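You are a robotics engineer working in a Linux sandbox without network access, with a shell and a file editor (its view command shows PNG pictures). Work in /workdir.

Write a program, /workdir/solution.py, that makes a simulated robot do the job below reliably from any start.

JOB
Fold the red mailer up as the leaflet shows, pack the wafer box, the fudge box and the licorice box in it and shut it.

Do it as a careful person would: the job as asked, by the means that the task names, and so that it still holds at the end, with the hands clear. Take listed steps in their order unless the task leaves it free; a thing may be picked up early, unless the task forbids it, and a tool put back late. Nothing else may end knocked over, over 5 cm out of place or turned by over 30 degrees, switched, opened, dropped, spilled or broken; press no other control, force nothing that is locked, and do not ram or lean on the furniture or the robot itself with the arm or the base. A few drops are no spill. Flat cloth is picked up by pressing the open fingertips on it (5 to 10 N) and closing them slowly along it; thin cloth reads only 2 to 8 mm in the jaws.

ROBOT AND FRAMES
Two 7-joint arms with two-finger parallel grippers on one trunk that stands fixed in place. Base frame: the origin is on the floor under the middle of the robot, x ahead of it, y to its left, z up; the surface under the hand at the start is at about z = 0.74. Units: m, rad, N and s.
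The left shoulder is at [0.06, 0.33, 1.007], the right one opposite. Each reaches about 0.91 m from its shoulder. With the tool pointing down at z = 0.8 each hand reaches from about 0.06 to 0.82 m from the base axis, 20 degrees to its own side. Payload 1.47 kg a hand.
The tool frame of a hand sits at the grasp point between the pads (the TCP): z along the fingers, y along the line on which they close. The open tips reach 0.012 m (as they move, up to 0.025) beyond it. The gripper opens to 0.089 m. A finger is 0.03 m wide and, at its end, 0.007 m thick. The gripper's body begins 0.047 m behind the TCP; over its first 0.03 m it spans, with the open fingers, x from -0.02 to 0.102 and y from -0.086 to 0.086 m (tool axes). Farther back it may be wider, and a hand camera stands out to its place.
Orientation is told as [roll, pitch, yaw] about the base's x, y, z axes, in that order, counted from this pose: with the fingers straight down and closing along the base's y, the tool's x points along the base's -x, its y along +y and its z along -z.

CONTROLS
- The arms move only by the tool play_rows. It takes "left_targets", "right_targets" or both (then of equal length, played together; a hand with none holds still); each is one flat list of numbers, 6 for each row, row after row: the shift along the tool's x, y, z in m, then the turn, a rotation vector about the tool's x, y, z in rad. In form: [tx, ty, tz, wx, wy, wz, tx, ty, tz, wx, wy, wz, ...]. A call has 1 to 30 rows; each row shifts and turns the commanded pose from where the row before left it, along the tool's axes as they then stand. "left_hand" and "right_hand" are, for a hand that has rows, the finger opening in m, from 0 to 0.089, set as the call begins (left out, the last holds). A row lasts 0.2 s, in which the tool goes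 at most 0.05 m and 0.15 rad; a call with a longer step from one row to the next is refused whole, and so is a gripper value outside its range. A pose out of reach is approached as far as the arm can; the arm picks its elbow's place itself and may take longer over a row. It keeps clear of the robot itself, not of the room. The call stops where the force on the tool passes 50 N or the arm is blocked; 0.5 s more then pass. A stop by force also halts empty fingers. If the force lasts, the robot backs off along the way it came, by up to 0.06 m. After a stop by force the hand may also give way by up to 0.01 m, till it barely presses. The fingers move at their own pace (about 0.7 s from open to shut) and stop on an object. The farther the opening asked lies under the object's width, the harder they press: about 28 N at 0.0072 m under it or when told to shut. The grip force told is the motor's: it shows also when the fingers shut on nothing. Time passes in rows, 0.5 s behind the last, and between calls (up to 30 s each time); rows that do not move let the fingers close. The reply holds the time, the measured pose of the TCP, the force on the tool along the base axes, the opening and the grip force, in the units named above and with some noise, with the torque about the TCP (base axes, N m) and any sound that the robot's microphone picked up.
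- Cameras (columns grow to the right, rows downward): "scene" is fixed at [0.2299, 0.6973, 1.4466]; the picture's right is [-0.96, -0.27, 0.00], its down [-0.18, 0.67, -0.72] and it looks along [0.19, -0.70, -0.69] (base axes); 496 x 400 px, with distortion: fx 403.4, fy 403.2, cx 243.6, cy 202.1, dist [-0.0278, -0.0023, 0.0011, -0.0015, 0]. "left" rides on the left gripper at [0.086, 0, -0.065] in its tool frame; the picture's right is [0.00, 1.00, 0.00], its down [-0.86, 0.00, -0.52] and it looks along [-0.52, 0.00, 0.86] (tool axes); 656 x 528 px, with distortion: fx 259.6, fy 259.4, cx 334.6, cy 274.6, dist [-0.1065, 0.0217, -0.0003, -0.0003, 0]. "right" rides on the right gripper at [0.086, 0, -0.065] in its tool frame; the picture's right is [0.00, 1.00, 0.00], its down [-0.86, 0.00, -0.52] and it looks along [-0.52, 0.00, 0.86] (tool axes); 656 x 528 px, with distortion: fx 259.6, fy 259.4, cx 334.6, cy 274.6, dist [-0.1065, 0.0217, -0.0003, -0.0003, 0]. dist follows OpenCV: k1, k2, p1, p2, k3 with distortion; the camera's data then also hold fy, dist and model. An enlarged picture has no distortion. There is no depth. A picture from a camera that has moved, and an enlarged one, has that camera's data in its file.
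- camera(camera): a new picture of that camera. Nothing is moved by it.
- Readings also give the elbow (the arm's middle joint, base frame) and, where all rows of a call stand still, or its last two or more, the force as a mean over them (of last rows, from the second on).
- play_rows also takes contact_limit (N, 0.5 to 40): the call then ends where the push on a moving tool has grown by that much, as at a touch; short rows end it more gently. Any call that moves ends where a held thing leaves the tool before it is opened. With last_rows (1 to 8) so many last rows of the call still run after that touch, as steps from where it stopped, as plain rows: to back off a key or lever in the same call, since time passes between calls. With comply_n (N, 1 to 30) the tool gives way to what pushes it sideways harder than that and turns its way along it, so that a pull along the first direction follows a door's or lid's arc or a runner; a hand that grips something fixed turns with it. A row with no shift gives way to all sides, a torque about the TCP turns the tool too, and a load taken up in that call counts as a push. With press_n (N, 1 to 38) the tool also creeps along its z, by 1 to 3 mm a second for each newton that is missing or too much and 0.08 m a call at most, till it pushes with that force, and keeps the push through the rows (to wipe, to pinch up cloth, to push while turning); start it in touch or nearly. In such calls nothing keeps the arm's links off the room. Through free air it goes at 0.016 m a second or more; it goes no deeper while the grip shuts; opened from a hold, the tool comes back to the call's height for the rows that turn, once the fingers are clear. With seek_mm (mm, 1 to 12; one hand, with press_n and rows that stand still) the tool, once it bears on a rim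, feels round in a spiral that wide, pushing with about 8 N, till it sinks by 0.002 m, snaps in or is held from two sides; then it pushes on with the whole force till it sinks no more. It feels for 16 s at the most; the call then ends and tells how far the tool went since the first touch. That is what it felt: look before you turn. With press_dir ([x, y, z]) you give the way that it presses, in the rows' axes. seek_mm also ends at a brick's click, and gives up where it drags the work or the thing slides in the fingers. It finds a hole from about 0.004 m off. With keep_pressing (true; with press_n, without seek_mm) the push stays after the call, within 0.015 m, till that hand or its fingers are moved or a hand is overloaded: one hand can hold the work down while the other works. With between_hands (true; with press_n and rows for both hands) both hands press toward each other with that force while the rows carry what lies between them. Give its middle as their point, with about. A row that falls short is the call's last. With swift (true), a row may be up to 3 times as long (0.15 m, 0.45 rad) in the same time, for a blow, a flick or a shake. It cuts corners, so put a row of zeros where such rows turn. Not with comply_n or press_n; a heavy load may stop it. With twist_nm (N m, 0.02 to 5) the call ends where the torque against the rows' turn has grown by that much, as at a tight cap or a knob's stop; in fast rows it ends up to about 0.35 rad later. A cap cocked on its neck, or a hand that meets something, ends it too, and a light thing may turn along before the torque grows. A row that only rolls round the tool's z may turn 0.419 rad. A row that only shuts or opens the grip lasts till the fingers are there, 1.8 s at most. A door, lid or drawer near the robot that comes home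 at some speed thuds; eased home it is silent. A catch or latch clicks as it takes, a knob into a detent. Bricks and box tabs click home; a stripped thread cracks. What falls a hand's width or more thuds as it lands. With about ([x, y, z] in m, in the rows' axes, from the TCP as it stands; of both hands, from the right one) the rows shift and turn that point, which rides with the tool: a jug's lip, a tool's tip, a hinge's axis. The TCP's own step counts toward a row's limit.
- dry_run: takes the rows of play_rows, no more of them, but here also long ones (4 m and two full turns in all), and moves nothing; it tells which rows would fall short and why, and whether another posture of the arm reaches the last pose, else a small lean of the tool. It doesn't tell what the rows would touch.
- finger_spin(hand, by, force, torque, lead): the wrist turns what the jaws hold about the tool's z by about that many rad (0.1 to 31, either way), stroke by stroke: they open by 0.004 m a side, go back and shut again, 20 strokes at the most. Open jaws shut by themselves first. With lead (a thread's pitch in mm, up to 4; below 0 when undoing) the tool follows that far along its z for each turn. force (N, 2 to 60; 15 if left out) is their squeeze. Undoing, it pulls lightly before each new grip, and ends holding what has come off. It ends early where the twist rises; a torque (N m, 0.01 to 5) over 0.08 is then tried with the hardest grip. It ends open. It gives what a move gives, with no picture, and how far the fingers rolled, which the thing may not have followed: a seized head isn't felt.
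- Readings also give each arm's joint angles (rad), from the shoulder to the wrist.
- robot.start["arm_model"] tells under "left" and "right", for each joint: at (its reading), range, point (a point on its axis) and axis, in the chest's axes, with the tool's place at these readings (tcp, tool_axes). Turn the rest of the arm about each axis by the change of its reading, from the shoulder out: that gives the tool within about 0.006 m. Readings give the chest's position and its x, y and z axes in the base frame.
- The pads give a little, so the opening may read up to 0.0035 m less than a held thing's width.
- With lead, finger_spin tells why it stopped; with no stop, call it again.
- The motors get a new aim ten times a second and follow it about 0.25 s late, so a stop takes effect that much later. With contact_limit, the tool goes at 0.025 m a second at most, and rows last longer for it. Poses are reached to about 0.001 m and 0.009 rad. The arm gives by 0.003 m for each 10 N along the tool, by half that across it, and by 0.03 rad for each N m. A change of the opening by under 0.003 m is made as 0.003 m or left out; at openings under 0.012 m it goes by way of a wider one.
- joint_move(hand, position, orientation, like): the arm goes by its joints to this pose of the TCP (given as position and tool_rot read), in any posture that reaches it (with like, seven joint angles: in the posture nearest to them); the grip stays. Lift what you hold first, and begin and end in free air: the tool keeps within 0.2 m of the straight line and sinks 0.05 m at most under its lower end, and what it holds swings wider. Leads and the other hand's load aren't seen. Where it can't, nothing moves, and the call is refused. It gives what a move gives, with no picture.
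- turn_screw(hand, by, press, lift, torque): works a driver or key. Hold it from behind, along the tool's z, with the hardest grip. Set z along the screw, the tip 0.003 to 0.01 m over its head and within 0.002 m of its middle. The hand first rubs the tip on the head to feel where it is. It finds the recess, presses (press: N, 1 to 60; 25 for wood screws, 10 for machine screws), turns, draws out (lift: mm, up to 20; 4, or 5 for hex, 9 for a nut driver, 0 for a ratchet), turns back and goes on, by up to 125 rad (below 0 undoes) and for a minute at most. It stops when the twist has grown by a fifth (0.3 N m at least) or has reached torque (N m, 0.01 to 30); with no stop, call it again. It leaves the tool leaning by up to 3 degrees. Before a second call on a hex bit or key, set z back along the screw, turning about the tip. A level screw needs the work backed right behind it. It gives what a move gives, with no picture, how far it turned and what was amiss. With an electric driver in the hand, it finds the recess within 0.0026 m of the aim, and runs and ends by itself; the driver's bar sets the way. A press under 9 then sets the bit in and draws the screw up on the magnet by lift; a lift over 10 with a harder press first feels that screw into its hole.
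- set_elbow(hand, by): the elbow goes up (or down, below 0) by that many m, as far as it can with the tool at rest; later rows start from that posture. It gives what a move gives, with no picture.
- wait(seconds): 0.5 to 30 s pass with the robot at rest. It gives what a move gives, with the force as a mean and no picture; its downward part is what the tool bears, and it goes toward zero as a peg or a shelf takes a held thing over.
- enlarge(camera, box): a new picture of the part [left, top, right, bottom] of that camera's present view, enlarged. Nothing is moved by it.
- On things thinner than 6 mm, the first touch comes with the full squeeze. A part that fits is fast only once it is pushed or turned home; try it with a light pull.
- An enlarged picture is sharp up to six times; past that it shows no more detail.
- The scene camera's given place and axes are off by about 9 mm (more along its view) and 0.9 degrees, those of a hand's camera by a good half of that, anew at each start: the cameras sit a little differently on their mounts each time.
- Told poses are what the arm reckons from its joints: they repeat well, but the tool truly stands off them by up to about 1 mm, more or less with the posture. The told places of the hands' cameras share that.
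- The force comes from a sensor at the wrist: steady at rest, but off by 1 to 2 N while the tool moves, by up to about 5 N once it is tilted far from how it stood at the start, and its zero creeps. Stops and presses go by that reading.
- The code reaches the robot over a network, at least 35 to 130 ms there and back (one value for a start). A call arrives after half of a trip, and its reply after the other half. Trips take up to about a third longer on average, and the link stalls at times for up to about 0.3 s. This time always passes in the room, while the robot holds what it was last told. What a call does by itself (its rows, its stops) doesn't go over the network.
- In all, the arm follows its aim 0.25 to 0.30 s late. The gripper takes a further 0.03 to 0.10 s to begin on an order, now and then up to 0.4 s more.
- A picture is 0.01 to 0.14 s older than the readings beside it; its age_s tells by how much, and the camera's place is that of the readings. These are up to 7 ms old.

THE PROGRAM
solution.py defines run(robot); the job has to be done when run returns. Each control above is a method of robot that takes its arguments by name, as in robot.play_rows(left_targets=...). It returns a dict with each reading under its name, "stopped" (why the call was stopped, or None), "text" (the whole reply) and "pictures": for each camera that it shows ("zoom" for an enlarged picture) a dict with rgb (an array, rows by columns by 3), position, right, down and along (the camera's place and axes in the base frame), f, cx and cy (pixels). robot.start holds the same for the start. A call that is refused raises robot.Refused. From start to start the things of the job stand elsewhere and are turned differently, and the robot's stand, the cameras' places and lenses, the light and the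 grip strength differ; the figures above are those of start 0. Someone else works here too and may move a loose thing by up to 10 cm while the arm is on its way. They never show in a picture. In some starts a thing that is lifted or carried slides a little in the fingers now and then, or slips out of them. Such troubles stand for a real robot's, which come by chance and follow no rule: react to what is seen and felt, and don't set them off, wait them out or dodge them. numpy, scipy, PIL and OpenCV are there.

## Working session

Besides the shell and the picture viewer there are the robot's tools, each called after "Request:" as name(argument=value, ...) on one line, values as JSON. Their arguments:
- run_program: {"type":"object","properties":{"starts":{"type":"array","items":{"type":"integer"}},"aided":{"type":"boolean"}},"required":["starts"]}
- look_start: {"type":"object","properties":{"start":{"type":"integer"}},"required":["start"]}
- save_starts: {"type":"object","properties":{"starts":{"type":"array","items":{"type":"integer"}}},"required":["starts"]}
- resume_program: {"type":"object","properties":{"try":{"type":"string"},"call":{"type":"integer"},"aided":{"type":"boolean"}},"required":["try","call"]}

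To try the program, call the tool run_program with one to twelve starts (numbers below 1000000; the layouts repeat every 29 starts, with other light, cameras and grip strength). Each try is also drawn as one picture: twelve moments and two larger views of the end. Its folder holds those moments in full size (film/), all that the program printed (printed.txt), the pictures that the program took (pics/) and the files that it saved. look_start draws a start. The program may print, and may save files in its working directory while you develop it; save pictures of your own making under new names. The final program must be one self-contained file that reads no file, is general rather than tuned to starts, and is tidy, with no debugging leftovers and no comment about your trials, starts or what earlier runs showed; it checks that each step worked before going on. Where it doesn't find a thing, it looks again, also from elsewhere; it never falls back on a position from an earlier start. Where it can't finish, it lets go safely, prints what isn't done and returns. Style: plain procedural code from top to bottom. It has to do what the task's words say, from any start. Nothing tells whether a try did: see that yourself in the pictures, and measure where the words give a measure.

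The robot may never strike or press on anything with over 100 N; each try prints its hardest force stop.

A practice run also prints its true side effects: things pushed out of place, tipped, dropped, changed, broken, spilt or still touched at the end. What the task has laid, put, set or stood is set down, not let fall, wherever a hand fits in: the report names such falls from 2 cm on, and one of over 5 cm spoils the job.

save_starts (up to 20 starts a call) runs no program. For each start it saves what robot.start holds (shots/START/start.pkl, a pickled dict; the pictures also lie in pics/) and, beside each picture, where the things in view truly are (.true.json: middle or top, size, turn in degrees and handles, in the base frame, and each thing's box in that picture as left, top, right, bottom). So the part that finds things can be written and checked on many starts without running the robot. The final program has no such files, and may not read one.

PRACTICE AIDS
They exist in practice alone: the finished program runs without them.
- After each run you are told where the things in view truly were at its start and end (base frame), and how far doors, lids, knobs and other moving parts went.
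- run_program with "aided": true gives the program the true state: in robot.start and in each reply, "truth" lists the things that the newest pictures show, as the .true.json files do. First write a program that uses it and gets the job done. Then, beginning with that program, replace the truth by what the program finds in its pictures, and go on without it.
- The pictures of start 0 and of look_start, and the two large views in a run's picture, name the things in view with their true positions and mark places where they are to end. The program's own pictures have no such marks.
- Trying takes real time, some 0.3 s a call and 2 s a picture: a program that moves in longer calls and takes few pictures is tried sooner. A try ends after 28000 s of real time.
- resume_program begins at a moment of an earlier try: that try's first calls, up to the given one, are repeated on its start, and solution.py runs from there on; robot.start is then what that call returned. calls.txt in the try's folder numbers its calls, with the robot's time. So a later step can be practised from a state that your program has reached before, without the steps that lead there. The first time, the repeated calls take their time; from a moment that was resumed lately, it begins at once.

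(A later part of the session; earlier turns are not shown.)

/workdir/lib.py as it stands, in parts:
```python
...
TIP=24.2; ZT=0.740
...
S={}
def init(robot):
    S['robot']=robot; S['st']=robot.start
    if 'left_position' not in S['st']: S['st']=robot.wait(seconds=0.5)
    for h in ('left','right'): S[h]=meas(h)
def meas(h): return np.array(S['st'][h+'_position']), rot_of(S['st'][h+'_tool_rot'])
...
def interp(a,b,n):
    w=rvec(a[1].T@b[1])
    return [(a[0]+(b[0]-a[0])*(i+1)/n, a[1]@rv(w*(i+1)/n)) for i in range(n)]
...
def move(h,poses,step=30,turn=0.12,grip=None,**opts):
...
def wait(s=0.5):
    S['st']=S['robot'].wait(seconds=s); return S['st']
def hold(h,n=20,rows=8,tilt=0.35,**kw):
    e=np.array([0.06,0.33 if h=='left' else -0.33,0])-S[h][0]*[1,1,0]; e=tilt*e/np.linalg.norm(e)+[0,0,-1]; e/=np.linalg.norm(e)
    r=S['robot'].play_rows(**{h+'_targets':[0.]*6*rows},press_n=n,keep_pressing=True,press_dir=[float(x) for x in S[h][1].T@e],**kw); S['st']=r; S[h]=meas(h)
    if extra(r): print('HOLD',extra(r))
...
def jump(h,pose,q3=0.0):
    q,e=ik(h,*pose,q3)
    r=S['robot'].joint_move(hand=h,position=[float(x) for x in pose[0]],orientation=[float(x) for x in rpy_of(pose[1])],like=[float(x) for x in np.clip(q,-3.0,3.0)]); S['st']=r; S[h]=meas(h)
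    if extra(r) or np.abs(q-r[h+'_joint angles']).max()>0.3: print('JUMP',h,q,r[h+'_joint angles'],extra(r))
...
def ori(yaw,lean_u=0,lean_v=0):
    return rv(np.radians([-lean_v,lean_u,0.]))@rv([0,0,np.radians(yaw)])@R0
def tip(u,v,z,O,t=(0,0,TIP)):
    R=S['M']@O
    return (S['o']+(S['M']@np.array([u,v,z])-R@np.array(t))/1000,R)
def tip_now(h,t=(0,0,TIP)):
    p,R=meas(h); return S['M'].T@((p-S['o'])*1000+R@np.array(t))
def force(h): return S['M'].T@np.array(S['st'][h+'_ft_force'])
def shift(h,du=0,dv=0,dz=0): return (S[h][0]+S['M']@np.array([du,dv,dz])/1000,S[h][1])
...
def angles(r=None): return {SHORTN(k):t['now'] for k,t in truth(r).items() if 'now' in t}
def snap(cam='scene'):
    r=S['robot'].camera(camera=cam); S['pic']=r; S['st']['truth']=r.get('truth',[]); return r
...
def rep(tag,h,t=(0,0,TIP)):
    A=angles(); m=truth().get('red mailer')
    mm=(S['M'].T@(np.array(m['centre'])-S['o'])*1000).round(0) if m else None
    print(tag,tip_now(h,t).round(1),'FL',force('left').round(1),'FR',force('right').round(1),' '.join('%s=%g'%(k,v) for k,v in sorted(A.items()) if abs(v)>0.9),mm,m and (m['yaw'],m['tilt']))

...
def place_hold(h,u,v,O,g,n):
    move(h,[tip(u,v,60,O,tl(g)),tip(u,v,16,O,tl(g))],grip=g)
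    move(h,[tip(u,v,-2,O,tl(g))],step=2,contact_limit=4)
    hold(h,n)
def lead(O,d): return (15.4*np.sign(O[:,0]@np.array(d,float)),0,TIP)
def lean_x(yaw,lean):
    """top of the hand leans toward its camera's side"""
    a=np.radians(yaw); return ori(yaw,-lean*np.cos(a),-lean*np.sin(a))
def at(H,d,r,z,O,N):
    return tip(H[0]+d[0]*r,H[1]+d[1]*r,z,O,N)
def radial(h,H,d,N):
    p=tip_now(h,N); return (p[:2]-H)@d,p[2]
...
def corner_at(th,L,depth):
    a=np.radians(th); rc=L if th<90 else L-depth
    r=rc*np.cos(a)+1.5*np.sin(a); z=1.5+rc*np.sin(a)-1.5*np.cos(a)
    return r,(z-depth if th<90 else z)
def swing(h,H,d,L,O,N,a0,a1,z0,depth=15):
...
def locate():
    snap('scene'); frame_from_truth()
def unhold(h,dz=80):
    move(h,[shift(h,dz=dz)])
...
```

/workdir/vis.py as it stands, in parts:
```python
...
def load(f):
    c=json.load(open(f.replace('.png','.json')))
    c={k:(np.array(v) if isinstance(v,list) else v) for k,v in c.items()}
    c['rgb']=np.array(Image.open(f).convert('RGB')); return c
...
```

Request:
resume_program(try="017_start4", call=8, aided=true)

```text
start 4: the program ran to its end; ended at 53 s after 23 calls; force stops 0; side effects: treat box is still touched; picture: runs/039_start4/film.png
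truly, at the start (base frame, m): red mailer middle [0.41, 0.077, 0.741], turned -91.0 degrees; wafer box middle [0.384, -0.244, 0.758], turned 83.0 degrees; red mailer inside top [0.414, 0.077, 0.743], turned -91.0 degrees; fudge box middle [0.469, -0.247, 0.759], turned 88.0 degrees; licorice box middle [0.554, -0.25, 0.758], turned 93.0 degrees; red mailer back wall middle [0.493, 0.075, 0.741], turned to -0.0 degrees (shut 90.0, open 0.0); treat board middle [0.469, -0.247, 0.744], turned 88.0 degrees; red mailer left back ear middle [0.495, 0.187, 0.741], turned to 0.0 degrees (shut 90.0, open 0.0); red mailer left outer wall middle [0.413, 0.202, 0.741], turned to -0.0 degrees (shut 90.0, open 0.0); red mailer lid middle [0.575, 0.073, 0.741], turned to -0.0 degrees (shut 90.0, open 0.0); red mailer front wall middle [0.328, 0.079, 0.741], turned to 0.0 degrees (shut 90.0, open 0.0); red mailer right back ear middle [0.489, -0.038, 0.741], turned to 0.0 degrees (shut 90.0, open 0.0); red mailer right outer wall middle [0.407, -0.048, 0.741], turned to -0.0 degrees (shut 90.0, open 0.0); red mailer left wall top middle [0.414, 0.237, 0.741], turned to -0.0 degrees (shut 90.0, open 0.0); red mailer left lid wing middle [0.577, 0.178, 0.741], turned to 0.0 degrees (shut 90.0, open 0.0); red mailer left front ear middle [0.331, 0.191, 0.741], turned to -0.0 degrees (shut 90.0, open 0.0)
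truly, at the end (base frame, m): red mailer middle [0.436, 0.142, 0.741], turned -93.0 degrees; wafer box middle [0.384, -0.244, 0.758], turned 83.0 degrees; red mailer inside top [0.44, 0.142, 0.743], turned -93.0 degrees; fudge box middle [0.469, -0.247, 0.759], turned 88.0 degrees; red mailer front wall middle [0.353, 0.146, 0.742], turned to 0.0 degrees (shut 90.0, open 0.0); red mailer back wall middle [0.519, 0.138, 0.742], turned to 0.0 degrees (shut 90.0, open 0.0); red mailer right outer wall middle [0.43, 0.017, 0.742], turned to 0.1 degrees (shut 90.0, open 0.0); red mailer right front ear middle [0.349, 0.033, 0.742], turned to 0.0 degrees (shut 90.0, open 0.0); red mailer right back ear middle [0.512, 0.025, 0.742], turned to 0.0 degrees (shut 90.0, open 0.0); red mailer right wall top middle [0.428, -0.018, 0.742], turned to -0.0 degrees (shut 90.0, open 0.0); red mailer left front ear middle [0.36, 0.258, 0.742], turned to 0.0 degrees (shut 90.0, open 0.0); red mailer left outer wall middle [0.442, 0.267, 0.742], turned to 0.2 degrees (shut 90.0, open 0.0); red mailer left back ear middle [0.523, 0.25, 0.742], turned to 0.0 degrees (shut 90.0, open 0.0); red mailer lid middle [0.6, 0.133, 0.742], turned to -0.0 degrees (shut 90.0, open 0.0); red mailer right inner wall middle [0.426, -0.052, 0.742], turned to -0.0 degrees (shut 90.0, open 0.0); red mailer right lid wing middle [0.595, 0.028, 0.742], turned to 0.0 degrees (shut 90.0, open 0.0)
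truly, parts that move: red mailer back wall turns from 90 (shut) to 0 (open) degrees: -0 at the start, -0 to -0 on the way, 0 at the end; red mailer left back ear turns from 90 (shut) to 0 (open) degrees: 0 at the start, 0 to 0 on the way, 0 at the end; red mailer left outer wall turns from 90 (shut) to 0 (open) degrees: -0 at the start, -0 to 0.2 on the way, 0.2 at the end; red mailer lid turns from 90 (shut) to 0 (open) degrees: -0 at the start, -0 to -0 on the way, -0 at the end; red mailer front wall turns from 90 (shut) to 0 (open) degrees: 0 at the start, 0 to 14.2 on the way, 0 at the end; red mailer right back ear turns from 90 (shut) to 0 (open) degrees: 0 at the start, 0 to 0 on the way, 0 at the end; red mailer right outer wall turns from 90 (shut) to 0 (open) degrees: -0 at the start, -0 to 0.1 on the way, 0.1 at the end; red mailer left wall top turns from 90 (shut) to 0 (open) degrees: -0 at the start, -0 to -0 on the way, 0 at the end
frame [0.433 0.141 0.74 ] -2.8
frame [0.434 0.141 0.74 ] -2.9
2 r 62.7 z 0.6 ang 0.8 slip -0.28 [-7.4 -1.8 -0.4] ratio 0.07 [-2.7 -3.  31.9] 0.0 [ 0.3  0.3 -0.2]
4 r 62.6 z 1.5 ang 1.8 slip -0.51 [-8.7 -1.  -0.4] ratio 0.08 [-2.4 -3.2 31.7] 0.0 [ 0.4  0.5 -0.3]
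6 r 61.1 z 3.8 ang 3.3 slip 0.15 [-8.3 -0.5  0. ] ratio 0.06 [-1.5 -2.1 30.1] 0.0 [ 0.4  0.5 -0.1]
8 r 60.9 z 5.8 ang 5.0 slip 0.30 [-8.6 -1.1 -0.8] ratio 0.18 [-0.9 -1.6 29.4] 0.0 [ 0.4  0.5 -0.3]
10 r 60.7 z 8.1 ang 7.1 slip 0.37 [-9.9 -0.8 -1.3] ratio 0.26 [-1.1 -1.8 29.5] 0.0 [ 0.6  0.7 -0.3]
12 r 60.6 z 9.3 ang 8.4 slip 0.16 [-10.3  -0.7  -1.2] ratio 0.27 [-0.8 -1.6 29.2] 0.0 [ 0.6  0.7 -0.3]
14 r 60.1 z 11.5 ang 10.4 slip 0.21 [-10.   -0.7  -1.5] ratio 0.34 [-0.9 -1.7 29.4] 0.0 [ 0.6  0.7 -0.3]
16 r 59.7 z 13.4 ang 12.3 slip 0.06 [-9.8 -0.9 -1.9] ratio 0.43 [-0.8 -1.8 29.2] 0.0 [ 0.6  0.7 -0.3]
18 r 59.2 z 15.4 ang 14.2 slip 0.05 [-9.6 -0.8 -1.9] ratio 0.48 [-0.9 -1.7 29.3] 0.0 [ 0.6  0.7 -0.3]
20 r 51.9 z 20.8 ang 0.0 slip 20.79 [-0.3  0.1 -0.2] ratio 0.66 [-0.7 -1.9 29.4] 0.0 [ 0.2 -0.   0. ]
```

```bash
cd /workdir
cat >> lib.py <<'E'
def first_lift(h,H,d,L,yaw,n=10,top=33,dz=-0.5,rows=16):
    H=np.array(H,float); d=np.array(d,float); O=ori(yaw,-d[0],-d[1]); N=lead(O,[-d[0],-d[1],0])
    move(h,[at(H,d,L+6,40,O,N),at(H,d,L+6,8,O,N)],grip=0)
    move(h,[at(H,d,L+6,-6,O,N)],step=2,contact_limit=2)
    z0=tip_now(h,N)[2]
    move(h,[at(H,d,L+6,z0+0.8,O,N)])
    move(h,[at(H,d,L-8,z0+0.8,O,N)],step=1,contact_limit=3)
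    r0,z1=radial(h,H,d,N); move(h,[at(H,d,r0,z0+dz,O,N)]); z2=radial(h,H,d,N)[1]; f2=force(h)
    e=[float(x) for x in O.T@np.array([-d[0],-d[1],0])]
    move(h,[S[h]]*5+[at(H,d,L*np.cos(a)+r0-L,z0+dz+L*np.sin(a),O,N) for a in np.radians(np.linspace(0,1,rows+1)[1:]**1.3*top)],press_n=n,press_dir=e)
    print('r0 %.1f z0 %.1f z1 %.1f z2 %.1f'%(r0,z0,z1-z0,z2-z0),f2.round(1),end=' '); rep('lifted',h,N); ok=force(h)[:2]@d>3
    move(h,[shift(h,10*d[0],10*d[1],0),at(H,d,L+16,z0+L*np.sin(np.radians(top)),O,N)]); S[h]=meas(h); rep('released',h,N)
    return z0,O,N,ok
def endpos():
    A=angles(); a=np.radians(np.cumsum([A.get('back',0),A.get('lid',0),A.get('tuckflap',0)]))
    L=np.array([63.1,100,55.6]); return 51.5+L@np.cos(a),1.5+L@np.sin(a),a[-1]
E
cat > e1.py <<'E'
def run(robot):
    init(robot); locate()
    O=ori(0,-1,0); N=lead(O,(-1,0,0)); jump('left',tip(100,20,200,O,N)); move('left',[tip(270,0,100,O,N)],grip=0)
    Oh=lean_x(0,10); jump('right',tip(-72,0,150,Oh))
    place_hold('right',-72,0,Oh,60,28); locate()
    z0,O,N,ok=first_lift('left',(114.6,0),(1,0),155.6,0,n=9,top=32,rows=22)
    snap('left'); ue,ze,_=endpos(); print(ue,ze,angles())
    if ze<6: return
    v=0
    move('left',[tip(ue+8,v,z0+1.5,O,N)])
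    move('left',[tip(ue-10,v,z0+1.5,O,N)],step=1,contact_limit=2); rep('touch2','left',N)
    u0=tip_now('left',N)[0]; r=np.hypot(u0+51.5,ze); a0=np.degrees(np.arctan2(ze,u0+51.5)); back=[]
    for th in (a0+.1,8,15,25,35,45,52):
        P=[]
        for b in np.linspace(a0,th,5)[1:]:
            rr=r-np.interp(b,[0,15,30,45],[2,4,6,6]); dz=ze-z0-1.5
            P.append(tip(-51.5+rr*np.cos(np.radians(b)),v,rr*np.sin(np.radians(b))-dz,O,N))
        move('left',P,step=12); a0=th; back=P[::-1]+back
        if th in (25,52): snap('scene')
        rep('th%d'%th,'left',N)
    move('left',back[:-6]); move('left',[shift('left',du=15),shift('left',du=15,dz=60)]); snap('scene'); rep('released','left',N)
E
cat lib.py e1.py > solution.py
```

```text
(no output)
```

Request:
resume_program(try="017_start4", call=8, aided=true)

```text
start 4: the program crashed; ended at 28 s after 4 calls; force stops 0; side effects: none; picture: runs/040_start4/film.png
truly, at the start (base frame, m): red mailer middle [0.41, 0.077, 0.741], turned -91.0 degrees; wafer box middle [0.384, -0.244, 0.758], turned 83.0 degrees; red mailer inside top [0.414, 0.077, 0.743], turned -91.0 degrees; fudge box middle [0.469, -0.247, 0.759], turned 88.0 degrees; licorice box middle [0.554, -0.25, 0.758], turned 93.0 degrees; red mailer back wall middle [0.493, 0.075, 0.741], turned to -0.0 degrees (shut 90.0, open 0.0); treat board middle [0.469, -0.247, 0.744], turned 88.0 degrees; red mailer left back ear middle [0.495, 0.187, 0.741], turned to 0.0 degrees (shut 90.0, open 0.0); red mailer left outer wall middle [0.413, 0.202, 0.741], turned to -0.0 degrees (shut 90.0, open 0.0); red mailer lid middle [0.575, 0.073, 0.741], turned to -0.0 degrees (shut 90.0, open 0.0); red mailer front wall middle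 [0.328, 0.079, 0.741], turned to 0.0 degrees (shut 90.0, open 0.0); red mailer right back ear middle [0.489, -0.038, 0.741], turned to 0.0 degrees (shut 90.0, open 0.0); red mailer right outer wall middle [0.407, -0.048, 0.741], turned to -0.0 degrees (shut 90.0, open 0.0); red mailer left wall top middle [0.414, 0.237, 0.741], turned to -0.0 degrees (shut 90.0, open 0.0); red mailer left lid wing middle [0.577, 0.178, 0.741], turned to 0.0 degrees (shut 90.0, open 0.0); red mailer left front ear middle [0.331, 0.191, 0.741], turned to -0.0 degrees (shut 90.0, open 0.0)
truly, at the end (base frame, m): red mailer middle [0.433, 0.141, 0.742], turned -93.0 degrees; wafer box middle [0.384, -0.244, 0.758], turned 83.0 degrees; red mailer inside top [0.437, 0.141, 0.743], turned -93.0 degrees; fudge box middle [0.469, -0.247, 0.759], turned 88.0 degrees; licorice box middle [0.554, -0.25, 0.758], turned 93.0 degrees; mailer leaflet middle [0.84, 0.137, 0.873], turned -87.0 degrees; red mailer tuck flap middle [0.675, 0.13, 0.742], turned to 0.0 degrees (shut 90.0, open 0.0); red mailer lid middle [0.598, 0.133, 0.742], turned to -0.0 degrees (shut 90.0, open 0.0); red mailer right lid wing middle [0.593, 0.029, 0.742], turned to 0.0 degrees (shut 90.0, open 0.0); red mailer left lid wing middle [0.602, 0.238, 0.742], turned to 0.0 degrees (shut 90.0, open 0.0); red mailer back wall middle [0.516, 0.137, 0.742], turned to 0.0 degrees (shut 90.0, open 0.0); red mailer right back ear middle [0.51, 0.025, 0.742], turned to 0.0 degrees (shut 90.0, open 0.0); red mailer left back ear middle [0.52, 0.25, 0.742], turned to 0.0 degrees (shut 90.0, open 0.0); treat board middle [0.469, -0.247, 0.744], turned 88.0 degrees; red mailer right outer wall middle [0.428, 0.016, 0.742], turned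 to 0.0 degrees (shut 90.0, open 0.0); red mailer left outer wall middle [0.439, 0.266, 0.742], turned to 0.1 degrees (shut 90.0, open 0.0)
truly, parts that move: red mailer back wall turns from 90 (shut) to 0 (open) degrees: -0 at the start, -0 to -0 on the way, 0 at the end; red mailer left back ear turns from 90 (shut) to 0 (open) degrees: 0 at the start, 0 to 0 on the way, 0 at the end; red mailer left outer wall turns from 90 (shut) to 0 (open) degrees: -0 at the start, -0 to 0.1 on the way, 0.1 at the end; red mailer lid turns from 90 (shut) to 0 (open) degrees: -0 at the start, -0 to -0 on the way, -0 at the end; red mailer front wall turns from 90 (shut) to 0 (open) degrees: 0 at the start, 0 to 0.1 on the way, 0.1 at the end; red mailer right back ear turns from 90 (shut) to 0 (open) degrees: 0 at the start, 0 to 0 on the way, 0 at the end; red mailer right outer wall turns from 90 (shut) to 0 (open) degrees: -0 at the start, -0 to -0 on the way, 0 at the end; red mailer left wall top turns from 90 (shut) to 0 (open) degrees: -0 at the start, -0 to -0 on the way, 0 at the end
frame [0.433 0.141 0.74 ] -2.8
Traceback (most recent call last):
  File "solution.py", line 219, in run
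    Oh=lean_x(0,10); jump('right',tip(-72,0,150,Oh))
                     ~~~~^^^^^^^^^^^^^^^^^^^^^^^^^^^
  File "solution.py", line 76, in jump
    r=S['robot'].joint_move(hand=h,position=[float(x) for x in pose[0]],orientation=[float(x) for x in rpy_of(pose[1])],like=[float(x) for x in np.clip(q,-3.0,3.0)]); S['st']=r; S[h]=meas(h)
Refused: it found no way there; nothing moved
```

```bash
cd /workdir && cat >> lib.py <<'E'
def place_hold(h,u,v,O,n=26,z=3,top=50):
    c=np.array([[x,y,TIP] for x in(-15.4,15.4) for y in(-4.7,4.7)]); low=-((c-[0,0,TIP])@O.T)[:,2].min()
    move(h,[tip(u,v,z+low+top,O),tip(u,v,z+low+6,O)],grip=0)
    move(h,[tip(u,v,z+low-6,O)],step=2,contact_limit=4)
    hold(h,n)
E
python3 - <<'E'
s=open('/workdir/e1.py').read()
s=s.replace("""    O=ori(0,-1,0); N=lead(O,(-1,0,0)); jump('left',tip(100,20,200,O,N)); move('left',[tip(270,0,100,O,N)],grip=0)
    Oh=lean_x(0,10); jump('right',tip(-72,0,150,Oh))
    place_hold('right',-72,0,Oh,60,28); locate()
""","""    O=ori(0,-1,0); N=lead(O,(-1,0,0)); jump('left',tip(100,100,200,O,N))
    Oh=ori(0,0,-35); jump('right',tip(-72,-120,120,Oh))
    place_hold('right',-75,-20,Oh); move('left',[tip(270,0,100,O,N)],grip=0); locate()
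""").replace("(114.6,0),(1,0)","(114.6,-10),(1,0)").replace("v=0","v=-10")
open('/workdir/e1.py','w').write(s)
E
cat lib.py e1.py > solution.py
```

```text
(no output)
```

Request:
resume_program(try="017_start4", call=8, aided=true)

```text
start 4: the program ran to its end; ended at 52 s after 16 calls; force stops 0; side effects: treat box front is still touched; picture: runs/041_start4/film.png
truly, at the start (base frame, m): red mailer middle [0.41, 0.077, 0.741], turned -91.0 degrees; wafer box middle [0.384, -0.244, 0.758], turned 83.0 degrees; red mailer inside top [0.414, 0.077, 0.743], turned -91.0 degrees; fudge box middle [0.469, -0.247, 0.759], turned 88.0 degrees; licorice box middle [0.554, -0.25, 0.758], turned 93.0 degrees; red mailer back wall middle [0.493, 0.075, 0.741], turned to -0.0 degrees (shut 90.0, open 0.0); treat board middle [0.469, -0.247, 0.744], turned 88.0 degrees; red mailer left back ear middle [0.495, 0.187, 0.741], turned to 0.0 degrees (shut 90.0, open 0.0); red mailer left outer wall middle [0.413, 0.202, 0.741], turned to -0.0 degrees (shut 90.0, open 0.0); red mailer lid middle [0.575, 0.073, 0.741], turned to -0.0 degrees (shut 90.0, open 0.0); red mailer front wall middle [0.328, 0.079, 0.741], turned to 0.0 degrees (shut 90.0, open 0.0); red mailer right back ear middle [0.489, -0.038, 0.741], turned to 0.0 degrees (shut 90.0, open 0.0); red mailer right outer wall middle [0.407, -0.048, 0.741], turned to -0.0 degrees (shut 90.0, open 0.0); red mailer left wall top middle [0.414, 0.237, 0.741], turned to -0.0 degrees (shut 90.0, open 0.0); red mailer left lid wing middle [0.577, 0.178, 0.741], turned to 0.0 degrees (shut 90.0, open 0.0); red mailer left front ear middle [0.331, 0.191, 0.741], turned to -0.0 degrees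 (shut 90.0, open 0.0)
truly, at the end (base frame, m): red mailer middle [0.433, 0.141, 0.742], turned -92.0 degrees; wafer box middle [0.384, -0.244, 0.758], turned 83.0 degrees; red mailer inside top [0.437, 0.141, 0.743], turned -92.0 degrees; red mailer front wall middle [0.351, 0.145, 0.741], turned to 0.0 degrees (shut 90.0, open 0.0); red mailer right front ear middle [0.347, 0.033, 0.742], turned to 0.0 degrees (shut 90.0, open 0.0); mailer leaflet middle [0.84, 0.137, 0.873], turned -87.0 degrees; red mailer tuck flap middle [0.675, 0.131, 0.742], turned to 0.9 degrees (shut 90.0, open 0.0); red mailer right outer wall middle [0.428, 0.017, 0.742], turned to 0.4 degrees (shut 90.0, open 0.0); red mailer right wall top middle [0.426, -0.018, 0.742], turned to -0.0 degrees (shut 90.0, open 0.0); red mailer left front ear middle [0.356, 0.257, 0.742], turned to 0.0 degrees (shut 90.0, open 0.0); red mailer back wall middle [0.516, 0.138, 0.742], turned to -0.0 degrees (shut 90.0, open 0.0); red mailer lid middle [0.597, 0.134, 0.742], turned to -0.0 degrees (shut 90.0, open 0.0); red mailer right inner wall middle [0.425, -0.052, 0.742], turned to -0.0 degrees (shut 90.0, open 0.0); red mailer left outer wall middle [0.439, 0.266, 0.742], turned to 0.4 degrees (shut 90.0, open 0.0); red mailer right lid wing middle [0.593, 0.029, 0.742], turned to 0.1 degrees (shut 90.0, open 0.0); red mailer left lid wing middle [0.602, 0.239, 0.742], turned to 0.0 degrees (shut 90.0, open 0.0)
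truly, parts that move: red mailer back wall turns from 90 (shut) to 0 (open) degrees: -0 at the start, -0 to 10.5 on the way, -0 at the end; red mailer left back ear turns from 90 (shut) to 0 (open) degrees: 0 at the start, 0 to 0 on the way, 0 at the end; red mailer left outer wall turns from 90 (shut) to 0 (open) degrees: -0 at the start, -0 to 0.4 on the way, 0.4 at the end; red mailer lid turns from 90 (shut) to 0 (open) degrees: -0 at the start, -0 to 14.5 on the way, -0 at the end; red mailer front wall turns from 90 (shut) to 0 (open) degrees: 0 at the start, 0 to 0.1 on the way, 0 at the end; red mailer right back ear turns from 90 (shut) to 0 (open) degrees: 0 at the start, 0 to 0 on the way, -0 at the end; red mailer right outer wall turns from 90 (shut) to 0 (open) degrees: -0 at the start, -0 to 0.4 on the way, 0.4 at the end; red mailer left wall top turns from 90 (shut) to 0 (open) degrees: -0 at the start, -0 to -0 on the way, -0 at the end
frame [0.433 0.141 0.74 ] -2.8
frame [0.433 0.141 0.74 ] -2.8
r0 156.3 z0 0.1 z1 1.2 z2 0.2 [0.8 0.4 1.3] lifted [252.1  -8.5  83.7] FL [6.7 0.6 1.8] FR [-0.4 -1.5 28.3] back=10.5 lid=14.5 tuckflap=6.6 [0. 0. 2.] (-92.0, 0)
released [282.7 -11.6  80.8] FL [ 0.1 -0.1  0.3] FR [-1.4 -2.9 29.1]  [0. 0. 2.] (-92.0, 0)
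270.19314076598033 2.37332684253723 {'front': 0.0, 'Rfrontear': 0.0, 'tuckflap': 0.9, 'Router': 0.4, 'Rtop': -0.0, 'Lfrontear': 0.0, 'back': -0.0, 'lid': -0.0, 'Rbackear': -0.0, 'Rinner': -0.0}
```

```bash
cd /workdir && sed -i 's/n=9,top=32,rows=22/n=12,top=37,rows=24/' e1.py && cat lib.py e1.py > solution.py
```

```text
(no output)
```

Request:
resume_program(try="017_start4", call=8, aided=true)

```text
start 4: the program ran to its end; ended at 77 s after 30 calls; force stops 0; side effects: treat box front is still touched; picture: runs/042_start4/film.png
truly, at the start (base frame, m): red mailer middle [0.41, 0.077, 0.741], turned -91.0 degrees; wafer box middle [0.384, -0.244, 0.758], turned 83.0 degrees; red mailer inside top [0.414, 0.077, 0.743], turned -91.0 degrees; fudge box middle [0.469, -0.247, 0.759], turned 88.0 degrees; licorice box middle [0.554, -0.25, 0.758], turned 93.0 degrees; red mailer back wall middle [0.493, 0.075, 0.741], turned to -0.0 degrees (shut 90.0, open 0.0); treat board middle [0.469, -0.247, 0.744], turned 88.0 degrees; red mailer left back ear middle [0.495, 0.187, 0.741], turned to 0.0 degrees (shut 90.0, open 0.0); red mailer left outer wall middle [0.413, 0.202, 0.741], turned to -0.0 degrees (shut 90.0, open 0.0); red mailer lid middle [0.575, 0.073, 0.741], turned to -0.0 degrees (shut 90.0, open 0.0); red mailer front wall middle [0.328, 0.079, 0.741], turned to 0.0 degrees (shut 90.0, open 0.0); red mailer right back ear middle [0.489, -0.038, 0.741], turned to 0.0 degrees (shut 90.0, open 0.0); red mailer right outer wall middle [0.407, -0.048, 0.741], turned to -0.0 degrees (shut 90.0, open 0.0); red mailer left wall top middle [0.414, 0.237, 0.741], turned to -0.0 degrees (shut 90.0, open 0.0); red mailer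 left lid wing middle [0.577, 0.178, 0.741], turned to 0.0 degrees (shut 90.0, open 0.0); red mailer left front ear middle [0.331, 0.191, 0.741], turned to -0.0 degrees (shut 90.0, open 0.0)
truly, at the end (base frame, m): red mailer middle [0.433, 0.142, 0.742], turned -92.0 degrees; wafer box middle [0.384, -0.244, 0.758], turned 83.0 degrees; red mailer inside top [0.437, 0.141, 0.744], turned -92.0 degrees; red mailer front wall middle [0.351, 0.145, 0.741], turned to 0.6 degrees (shut 90.0, open 0.0); red mailer right front ear middle [0.347, 0.032, 0.742], turned to 0.0 degrees (shut 90.0, open 0.0); mailer leaflet middle [0.84, 0.137, 0.873], turned -87.0 degrees; red mailer tuck flap middle [0.675, 0.131, 0.75], turned to 0.6 degrees (shut 90.0, open 0.0); red mailer right outer wall middle [0.428, 0.017, 0.742], turned to 0.2 degrees (shut 90.0, open 0.0); red mailer right wall top middle [0.427, -0.018, 0.742], turned to -0.0 degrees (shut 90.0, open 0.0); red mailer left front ear middle [0.356, 0.257, 0.742], turned to 0.0 degrees (shut 90.0, open 0.0); red mailer back wall middle [0.516, 0.138, 0.742], turned to -1.5 degrees (shut 90.0, open 0.0); red mailer lid middle [0.597, 0.135, 0.745], turned to 4.7 degrees (shut 90.0, open 0.0); red mailer right inner wall middle [0.425, -0.052, 0.742], turned to -0.0 degrees (shut 90.0, open 0.0); red mailer left outer wall middle [0.438, 0.266, 0.742], turned to 0.1 degrees (shut 90.0, open 0.0); red mailer right lid wing middle [0.593, 0.03, 0.745], turned to 0.4 degrees (shut 90.0, open 0.0); red mailer left lid wing middle [0.602, 0.24, 0.745], turned to 0.2 degrees (shut 90.0, open 0.0)
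truly, parts that move: red mailer back wall turns from 90 (shut) to 0 (open) degrees: -0 at the start, -1.5 to 9.3 on the way, -1.5 at the end; red mailer left back ear turns from 90 (shut) to 0 (open) degrees: 0 at the start, -0.1 to 0 on the way, -0.1 at the end; red mailer left outer wall turns from 90 (shut) to 0 (open) degrees: -0 at the start, -0 to 0.1 on the way, 0.1 at the end; red mailer lid turns from 90 (shut) to 0 (open) degrees: -0 at the start, -0 to 24.2 on the way, 4.7 at the end; red mailer front wall turns from 90 (shut) to 0 (open) degrees: 0 at the start, 0 to 9.7 on the way, 0.6 at the end; red mailer right back ear turns from 90 (shut) to 0 (open) degrees: 0 at the start, -0.1 to 0 on the way, -0.1 at the end; red mailer right outer wall turns from 90 (shut) to 0 (open) degrees: -0 at the start, -0 to 1.8 on the way, 0.2 at the end; red mailer left wall top turns from 90 (shut) to 0 (open) degrees: -0 at the start, -0 to -0 on the way, -0 at the end
frame [0.433 0.141 0.74 ] -2.8
frame [0.433 0.141 0.74 ] -2.8
r0 156.3 z0 0.1 z1 1.2 z2 0.2 [0.8 0.4 1.3] lifted [243.   -8.1  95.6] FL [6.9 1.1 2.9] FR [-1.3 -2.7 29.1] back=6.9 lid=24.2 tuckflap=8.6 [-0.  1.  1.] (-92.0, 0)
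released [281.9 -12.5  90.8] FL [0.2 0.1 0.7] FR [-1.5 -2.5 29.4] back=-1 lid=4 [-0.  1.  2.] (-92.0, 0)
269.9496378320815 9.026647576239835 {'front': 0.4, 'Rfrontear': 0.0, 'tuckflap': 0.5, 'Router': 0.2, 'Rtop': -0.0, 'Lfrontear': 0.0, 'back': -1.0, 'lid': 4.0, 'Rbackear': -0.0, 'Rinner': -0.0}
touch2 [270.2  -8.4   1.3] FL [0.8 0.  0.3] FR [-1.4 -2.4 29.2] back=-1 lid=4.2 [-0.  1.  2.] (-92.0, 0)
th1 [270.1  -8.8   1.7] FL [3.2 1.4 0.2] FR [-1.6 -2.5 29.5] back=-1 lid=4.5 [-0.  1.  2.] (-92.0, 0)
th8 [265.3  -9.   36.3] FL [2.  1.6 0. ] FR [-1.4 -2.1 29.2] back=3 lid=11.4 [-0.  1.  2.] (-92.0, 0)
th15 [255.8 -10.3  74. ] FL [1.8 1.2 0.2] FR [-1.7 -2.3 29.2] back=5.9 front=3.6 lid=14.6 tuckflap=1.8 [-0.  1.  5.] (-92.0, 4)
th25 [236.1 -10.4 125.8] FL [ 0.9 -0.2  0.1] FR [-1.6 -2.  29. ] Router=1.8 back=9.3 front=9.6 lid=16.6 tuckflap=2.5 [-1.  1. 10.] (-92.0, 10)
th35 [206.9 -10.  172.8] FL [-0.2  0.2  0.1] FR [-1.5 -2.6 29.4] back=-1.5 lid=4.7 [-0.  1.  2.] (-92.0, 1)
th45 [171.3 -10.  214.4] FL [-0.2  0.2  0.1] FR [-1.2 -2.3 29. ] back=-1.5 [-0.  1.  2.] (-92.0, 1)
th52 [142.7 -10.4 240.2] FL [-0.5  0.2  0.1] FR [-1.1 -2.1 29.1] back=-1.5 [-0.  1.  2.] (-92.0, 1)
released [280.5 -10.1  87.6] FL [-0.3  0.5 -0.1] FR [-1.6 -2.5 29.7] back=-1.5 lid=4.7 [-0.  1.  2.] (-92.0, 1)
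```

```bash
cd /workdir && cat > e1.py <<'E'
def sweep(v,H,O,N,z0,angs,inter,log=True):
    ue,ze,_=endpos(); print(ue,ze)
    move('left',[tip(ue+10,v,z0+max(1.5,ze-20),O,N)])
    move('left',[tip(ue-15,v,z0+max(1.5,ze-20),O,N)],step=1,contact_limit=1.5); rep('touch2','left',N)
    u0=tip_now('left',N)[0]; r=np.hypot(u0-H,ze); a0=np.degrees(np.arctan2(ze,u0-H))
    for th in angs:
        P=[]
        for b in np.linspace(a0,th,6)[1:]:
            rr=r-np.interp(b,*inter); dz=np.interp(b,[0,30,60,90,140],[min(20,ze-z0-1.5)]*2+[20,20,0])
            P.append(tip(H+rr*np.cos(np.radians(b)),v,rr*np.sin(np.radians(b))-dz,O,N))
        move('left',P,step=12); a0=th
        if th in (50,148): snap('scene')
        rep('th%d'%th,'left',N)
def run(robot):
    init(robot); locate()
    O=ori(0,1,0); N=lead(O,(1,0,0)); jump('left',tip(-130,40,150,O,N))
    Oh=ori(180,10,-35); jump('right',tip(10,-100,120,Oh))
    place_hold('right',10,-30,Oh,28); locate()
    z0,O,N,ok=first_lift('left',(-51.5,-22),(-1,0),62.5,0,n=15,top=38,rows=18)
    if not ok: return
    locate()
    H=np.array((-51.5,30)); d=(-1,0)
    swing('left',H,d,63,O,N,angles()['front'],90,z0)
    P=[]
    for b in np.linspace(90,140,10)[1:]:
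        Ob=ori(0,-(b-90)*0.5,0); P.append(at(H,d,*corner_at(b,63,15),Ob,N))
    move('left',P); rep('front',"left",N); wait(15)
    move('left',P[::-1]+[at(H,d,25,52,O,N),at(H,d,30,120,O,N)]); rep('front rest',"left",N)
    O=ori(0,-1,0); N=lead(O,(-1,0,0))
    move('left',[tip(-70,150,150,O,N),tip(270,100,150,O,N),tip(270,0,100,O,N)],grip=0); locate()
    z0,O,N,ok=first_lift('left',(114.6,-15),(1,0),155.6,0,n=12,top=40,rows=24)
    if not ok: return
    snap('left')
    sweep(-15,51.5,O,N,z0,(8,15,30,50,70),([0,15,30,45],[2,5,7,7]))
    move('left',[shift('left',du=30),shift('left',du=100,dz=30)]); rep('released','left',N)
    unhold('right',60); Oh=ori(180,0,-30)
    move('right',[tip(0,-190,80,Oh)]); place_hold('right',0,-190,Oh,26); locate()
    sweep(-30,51.5,O,N,z0,(50,70,90,115,135,148),([0,45,90,140],[2,4,4,25]))
    wait(15)
    move('left',[shift('left',dz=60),shift('left',du=100,dz=150)]); snap('scene'); rep('released','left',N)
E
cat lib.py e1.py > solution.py
```

```text
(no output)
```

Request:
resume_program(try="017_start4", call=8, aided=true)

```text
start 4: the program crashed; ended at 99 s after 28 calls; force stops 0; side effects: treat box is still touched; picture: runs/043_start4/film.png
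truly, at the start (base frame, m): red mailer middle [0.41, 0.077, 0.741], turned -91.0 degrees; wafer box middle [0.384, -0.244, 0.758], turned 83.0 degrees; red mailer inside top [0.414, 0.077, 0.743], turned -91.0 degrees; fudge box middle [0.469, -0.247, 0.759], turned 88.0 degrees; licorice box middle [0.554, -0.25, 0.758], turned 93.0 degrees; red mailer back wall middle [0.493, 0.075, 0.741], turned to -0.0 degrees (shut 90.0, open 0.0); treat board middle [0.469, -0.247, 0.744], turned 88.0 degrees; red mailer left back ear middle [0.495, 0.187, 0.741], turned to 0.0 degrees (shut 90.0, open 0.0); red mailer left outer wall middle [0.413, 0.202, 0.741], turned to -0.0 degrees (shut 90.0, open 0.0); red mailer lid middle [0.575, 0.073, 0.741], turned to -0.0 degrees (shut 90.0, open 0.0); red mailer front wall middle [0.328, 0.079, 0.741], turned to 0.0 degrees (shut 90.0, open 0.0); red mailer right back ear middle [0.489, -0.038, 0.741], turned to 0.0 degrees (shut 90.0, open 0.0); red mailer right outer wall middle [0.407, -0.048, 0.741], turned to -0.0 degrees (shut 90.0, open 0.0); red mailer left wall top middle [0.414, 0.237, 0.741], turned to -0.0 degrees (shut 90.0, open 0.0); red mailer left lid wing middle [0.577, 0.178, 0.741], turned to 0.0 degrees (shut 90.0, open 0.0); red mailer left front ear middle [0.331, 0.191, 0.741], turned to -0.0 degrees (shut 90.0, open 0.0)
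truly, at the end (base frame, m): red mailer middle [0.438, 0.14, 0.741], turned -93.0 degrees; wafer box middle [0.384, -0.244, 0.758], turned 83.0 degrees; red mailer inside top [0.442, 0.14, 0.743], turned -93.0 degrees; licorice box middle [0.554, -0.25, 0.758], turned 93.0 degrees; red mailer front wall middle [0.382, 0.143, 0.772], turned to 81.8 degrees (shut 90.0, open 0.0); red mailer right outer wall middle [0.431, 0.015, 0.742], turned to 0.0 degrees (shut 90.0, open 0.0); red mailer back wall middle [0.521, 0.135, 0.741], turned to -0.0 degrees (shut 90.0, open 0.0); red mailer right front ear middle [0.376, 0.031, 0.771], turned to -1.2 degrees (shut 90.0, open 0.0); red mailer right back ear middle [0.513, 0.023, 0.742], turned to 0.1 degrees (shut 90.0, open 0.0); red mailer right wall top middle [0.429, -0.02, 0.742], turned to -0.0 degrees (shut 90.0, open 0.0); mailer leaflet middle [0.842, 0.137, 0.873], turned -87.0 degrees; red mailer tuck flap middle [0.68, 0.126, 0.752], turned to 0.3 degrees (shut 90.0, open 0.0); red mailer right inner wall middle [0.427, -0.054, 0.742], turned to -0.0 degrees (shut 90.0, open 0.0); red mailer lid middle [0.602, 0.13, 0.746], turned to 4.7 degrees (shut 90.0, open 0.0); red mailer right lid wing middle [0.596, 0.025, 0.746], turned to -0.0 degrees (shut 90.0, open 0.0); red mailer left front ear middle [0.389, 0.255, 0.771], turned to -1.2 degrees (shut 90.0, open 0.0)
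truly, parts that move: red mailer back wall turns from 90 (shut) to 0 (open) degrees: -0 at the start, -0 to 7.8 on the way, -0 at the end; red mailer left back ear turns from 90 (shut) to 0 (open) degrees: 0 at the start, 0 to 0 on the way, 0 at the end; red mailer left outer wall turns from 90 (shut) to 0 (open) degrees: -0 at the start, -0 to 0.2 on the way, -0 at the end; red mailer lid turns from 90 (shut) to 0 (open) degrees: -0 at the start, -0 to 25.2 on the way, 4.7 at the end; red mailer front wall turns from 90 (shut) to 0 (open) degrees: 0 at the start, 0 to 137.7 on the way, 81.8 at the end; red mailer right back ear turns from 90 (shut) to 0 (open) degrees: 0 at the start, 0 to 0.1 on the way, 0.1 at the end; red mailer right outer wall turns from 90 (shut) to 0 (open) degrees: -0 at the start, -0 to 0.1 on the way, 0 at the end; red mailer left wall top turns from 90 (shut) to 0 (open) degrees: -0 at the start, -0 to -0 on the way, 0 at the end
frame [0.433 0.141 0.74 ] -2.8
frame [0.434 0.141 0.74 ] -2.8
r0 63.0 z0 0.2 z1 0.5 z2 0.0 [-2.1  1.4  1.5] lifted [-96.4 -20.1  36.8] FL [-14.    2.2   4.5] FR [ 4.2 -1.3 28.2] front=35.2 [ 7. -1.  1.] (-94.0, 0)
released [-122.8  -24.4   39.9] FL [-0.4 -0.1  0. ] FR [ 4.4 -1.6 28.4] front=11.9 [ 7. -1.  1.] (-94.0, 0)
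frame [0.441 0.14  0.74 ] -4.0
front [-17.3  29.4  35.1] FL [-4.2  0.4  6.3] FR [ 3.5 -2.  29.1] Lfrontear=-3.3 Rfrontear=-3.3 front=136.9 [0. 0. 1.] (-94.0, 0)
front rest [-82.   30.5 119.7] FL [-0.5  0.5  0.2] FR [ 4.2 -1.1 28.6] Lfrontear=-1.2 Rfrontear=-1.2 front=81.9 [0. 0. 1.] (-94.0, 0)
frame [0.441 0.14  0.74 ] -4.1
r0 155.7 z0 0.2 z1 1.2 z2 -0.1 [ 1.7 -0.8  1.8] lifted [237.7 -12.9 100.6] FL [6.2 1.  2.9] FR [ 0.6 -4.1 30.9] Rfrontear=-1.2 back=7.8 front=81.8 lid=25.2 tuckflap=8.3 [-3. -0.  1.] (-93.0, 0)
TEXT left hand out of reach, approached as far as the arm can: row 3 (row 3: joint 1 at its end (1 is at the shoulder); short by 0.01 m and 0.0 rad)
Traceback (most recent call last):
  File "solution.py", line 251, in run
    z0,O,N,ok=first_lift('left',(114.6,-15),(1,0),155.6,0,n=12,top=40,rows=24)
              ~~~~~~~~~~^^^^^^^^^^^^^^^^^^^^^^^^^^^^^^^^^^^^^^^^^^^^^^^^^^^^^^
  File "solution.py", line 211, in first_lift
    move(h,[shift(h,10*d[0],10*d[1],0),at(H,d,L+16,z0+L*np.sin(np.radians(top)),O,N)]); S[h]=meas(h); rep('released',h,N)
    ~~~~^^^^^^^^^^^^^^^^^^^^^^^^^^^^^^^^^^^^^^^^^^^^^^^^^^^^^^^^^^^^^^^^^^^^^^^^^^^^^^
  File "solution.py", line 39, in move
    elif np.linalg.norm(meas(h)[0]-S[h][0])>0.015 or 'out of reach' in r['text']: raise RuntimeError('SHORT %s %s %s'%(h,(meas(h)[0]-S[h][0])*1000,r[h+'_joint angles']))
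                                                                                  ^^^^^^^^^^^^^^^^^^^^^^^^^^^^^^^^^^^^^^^^^^^^^^^^^^^^^^^^^^^^^^^^^^^^^^^^^^^^^^^^^^^^^^^
RuntimeError: SHORT left [-12.24   -0.174  -2.17 ] [3.054, -1.393, -1.59, 0.752, -1.442, 1.674, -2.543]
```

View /workdir/runs/043_start4/film.png

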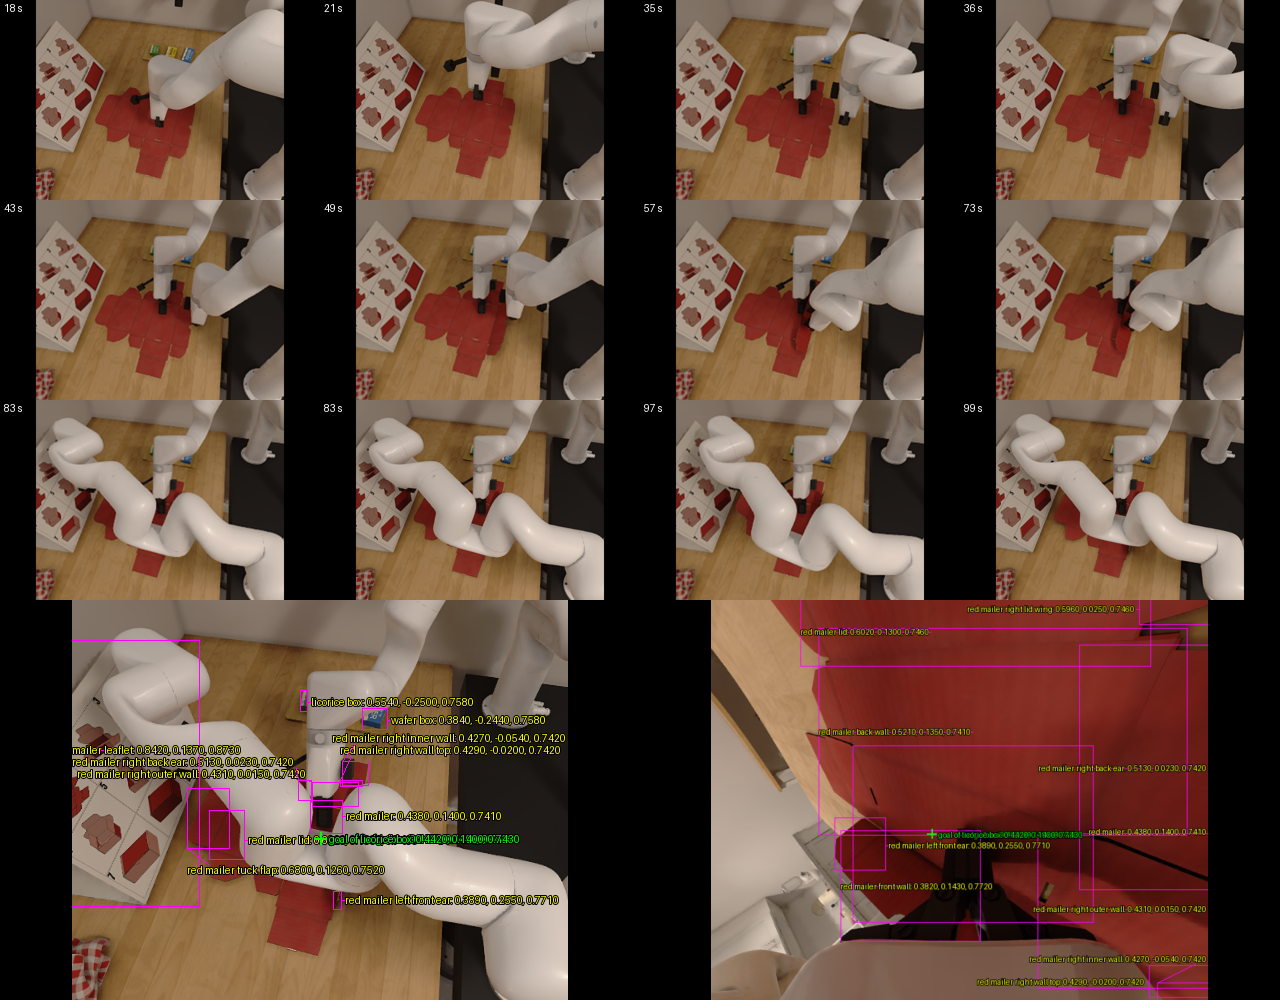

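```bash
cd /workdir && python3 - <<'E'
import pickle
s=pickle.load(open('shots/4/start.pkl','rb'))
for j in s['arm_model']['left']['joints'] if 'joints' in s['arm_model']['left'] else [s['arm_model']['left']]: print(j)
print(s['text'][:1500])
E
cat runs/043_start4/calls.txt | tr '\n' ';'
```

```text
{'at': [0.49777, -0.05655, 0.04625, 1.9724, 0.00297, 1.22592, -2.5981], 'range': [[-3.05433, 3.05433], [-2.02458, 2.05949], [-3.05433, 3.05433], [-0.05236, 3.15905], [-3.05433, 3.05433], [-1.65806, 3.10669], [-3.05433, 3.05433]], 'point': [[0.06, 0.33, 0.0], [0.06, 0.33, 0.0], [0.0454, 0.3379, 0.2925], [0.0903, 0.3108, 0.2955], [0.3886, 0.1305, 0.2526], [0.3886, 0.1305, 0.2526], [0.4536, 0.0912, 0.1556]], 'axis': [[0.0, 0.0, -1.0], [0.4775, 0.8786, 0.0], [0.0497, -0.027, -0.9984], [0.5175, 0.8557, 0.0026], [-0.8057, 0.4863, 0.3382], [0.5167, 0.8562, -0.0001], [0.0002, 0.0, 1.0]], 'slides': [False, False, False, False, False, False, False], 'tcp': [0.4536, 0.0912, 0.0058], 'tool_axes': [[-1.0, -0.0005, 0.0002], [-0.0005, 1.0, 0.0], [-0.0002, 0.0, -1.0]]}
t: 0.0
left_position: [0.4535, 0.0915, 1.0129]
left_tool_rot: [0.0, 0.0, 0.0]
left_ft_force: [0.0, 0.0, 0.0]
left_wrist_torque: [0.0, 0.0, 0.0]
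left_gripper_width: 0.0888
left_gripper_force: 0.0
left_joint angles: [0.497, -0.056, 0.045, 1.972, 0.003, 1.225, -2.599]
left_elbow: [0.09, 0.3111, 1.302]
right_position: [0.4473, -0.2904, 1.0262]
right_tool_rot: [0.0, 0.002, 0.002]
right_ft_force: [0.0, 0.0, 0.0]
right_wrist_torque: [0.0, 0.0, 0.0]
right_gripper_width: 0.0888
right_gripper_force: 0.0
right_joint angles: [-1.122, -0.621, 0.963, 2.149, 0.504, 1.407, 2.789]
right_elbow: [0.0358, -0.18, 1.2632]
chest position: [0.0001, 0.0002, 1.0072]
chest axes: [[1.0, 0.0004, 0.0], [-0.0004, 1.0, 0.0], [0.0, 0.0, 1.0]]
1 0.1 s camera;2 4.5 s joint_move;3 7.4 s play_rows;4 10.0 s play_rows;5 12.2 s play_rows;6 16.5 s play_rows;7 17.5 s play_rows;8 20.6 s play_rows;9 20.8 s camera;10 25.0 s joint_move;11 29.2 s joint_move;12 31.1 s play_rows;13 33.1 s play_rows;14 35.4 s play_rows;15 35.5 s camera;16 37.6 s play_rows;17 39.6 s play_rows;18 40.4 s play_rows;19 42.8 s play_rows;20 43.6 s play_rows;21 48.9 s play_rows;22 50.0 s play_rows;23 50.1 s camera;24 54.8 s play_rows;25 57.2 s play_rows;26 72.9 s wait;27 76.2 s play_rows;28 82.6 s play_rows;29 82.7 s camera;30 84.4 s play_rows;31 86.1 s play_rows;32 87.1 s play_rows;33 89.7 s play_rows;34 90.5 s play_rows;35 97.0 s play_rows;36 98.4 s play_rows;
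```

```bash
cd /workdir
python3 - <<'E'
s=open('/workdir/e1.py').read()
a=s.index('def run'); 
s=s[:a]+'''def run(robot):
    init(robot); locate()
    O=ori(180,1,0); N=lead(O,(1,0,0)); jump('left',tip(-130,40,100,O,N))
    Oh=ori(180,10,-35); jump('right',tip(10,-100,120,Oh))
    place_hold('right',10,-15,Oh,28); locate()
    z0,O,N,ok=first_lift('left',(-51.5,22),(-1,0),62.5,180,n=15,top=38,rows=18)
    if not ok: return
    locate()
    H=np.array((-51.5,45)); d=(-1,0)
    swing('left',H,d,63,O,N,angles()['front'],90,z0)
    P=[]
    for b in np.linspace(90,140,10)[1:]:
        Ob=ori(180,-(b-90)*0.5,0); P.append(at(H,d,*corner_at(b,63,15),Ob,N))
    move('left',P); rep('front',"left",N); wait(15)
    move('left',P[::-1]+[at(H,d,25,52,O,N),at(H,d,30,120,O,N),tip(-80,200,140,O,N)]); rep('front rest',"left",N); print(S['st']['left_joint angles'])
    O=ori(0,-1,0); N=lead(O,(-1,0,0))
    jump('left',tip(150,200,150,O,N)); move('left',[tip(270,0,100,O,N)],grip=0); locate()
    z0,O,N,ok=first_lift('left',(114.6,-10),(1,0),155.6,0,n=12,top=40,rows=24)
    if not ok: return
    snap('left'); print(S['st']['left_joint angles'])
    sweep(-10,51.5,O,N,z0,(8,15,30,50,70),([0,15,30,45],[2,5,7,7]))
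    move('left',[shift('left',du=30),shift('left',du=100,dz=30)]); rep('released','left',N)
    unhold('right',60); Oh=ori(180,0,-30)
    move('right',[tip(0,-190,80,Oh)]); place_hold('right',0,-190,Oh,26); locate()
    sweep(-30,51.5,O,N,z0,(50,70,90,115,135,148),([0,45,90,140],[2,4,4,25]))
    wait(15); print(S['st']['left_joint angles'])
    move('left',[shift('left',dz=60),shift('left',du=100,dz=150)]); snap('scene'); rep('released','left',N)
'''
open('/workdir/e1.py','w').write(s)
E
cat lib.py e1.py > solution.py
```

```text
(no output)
```

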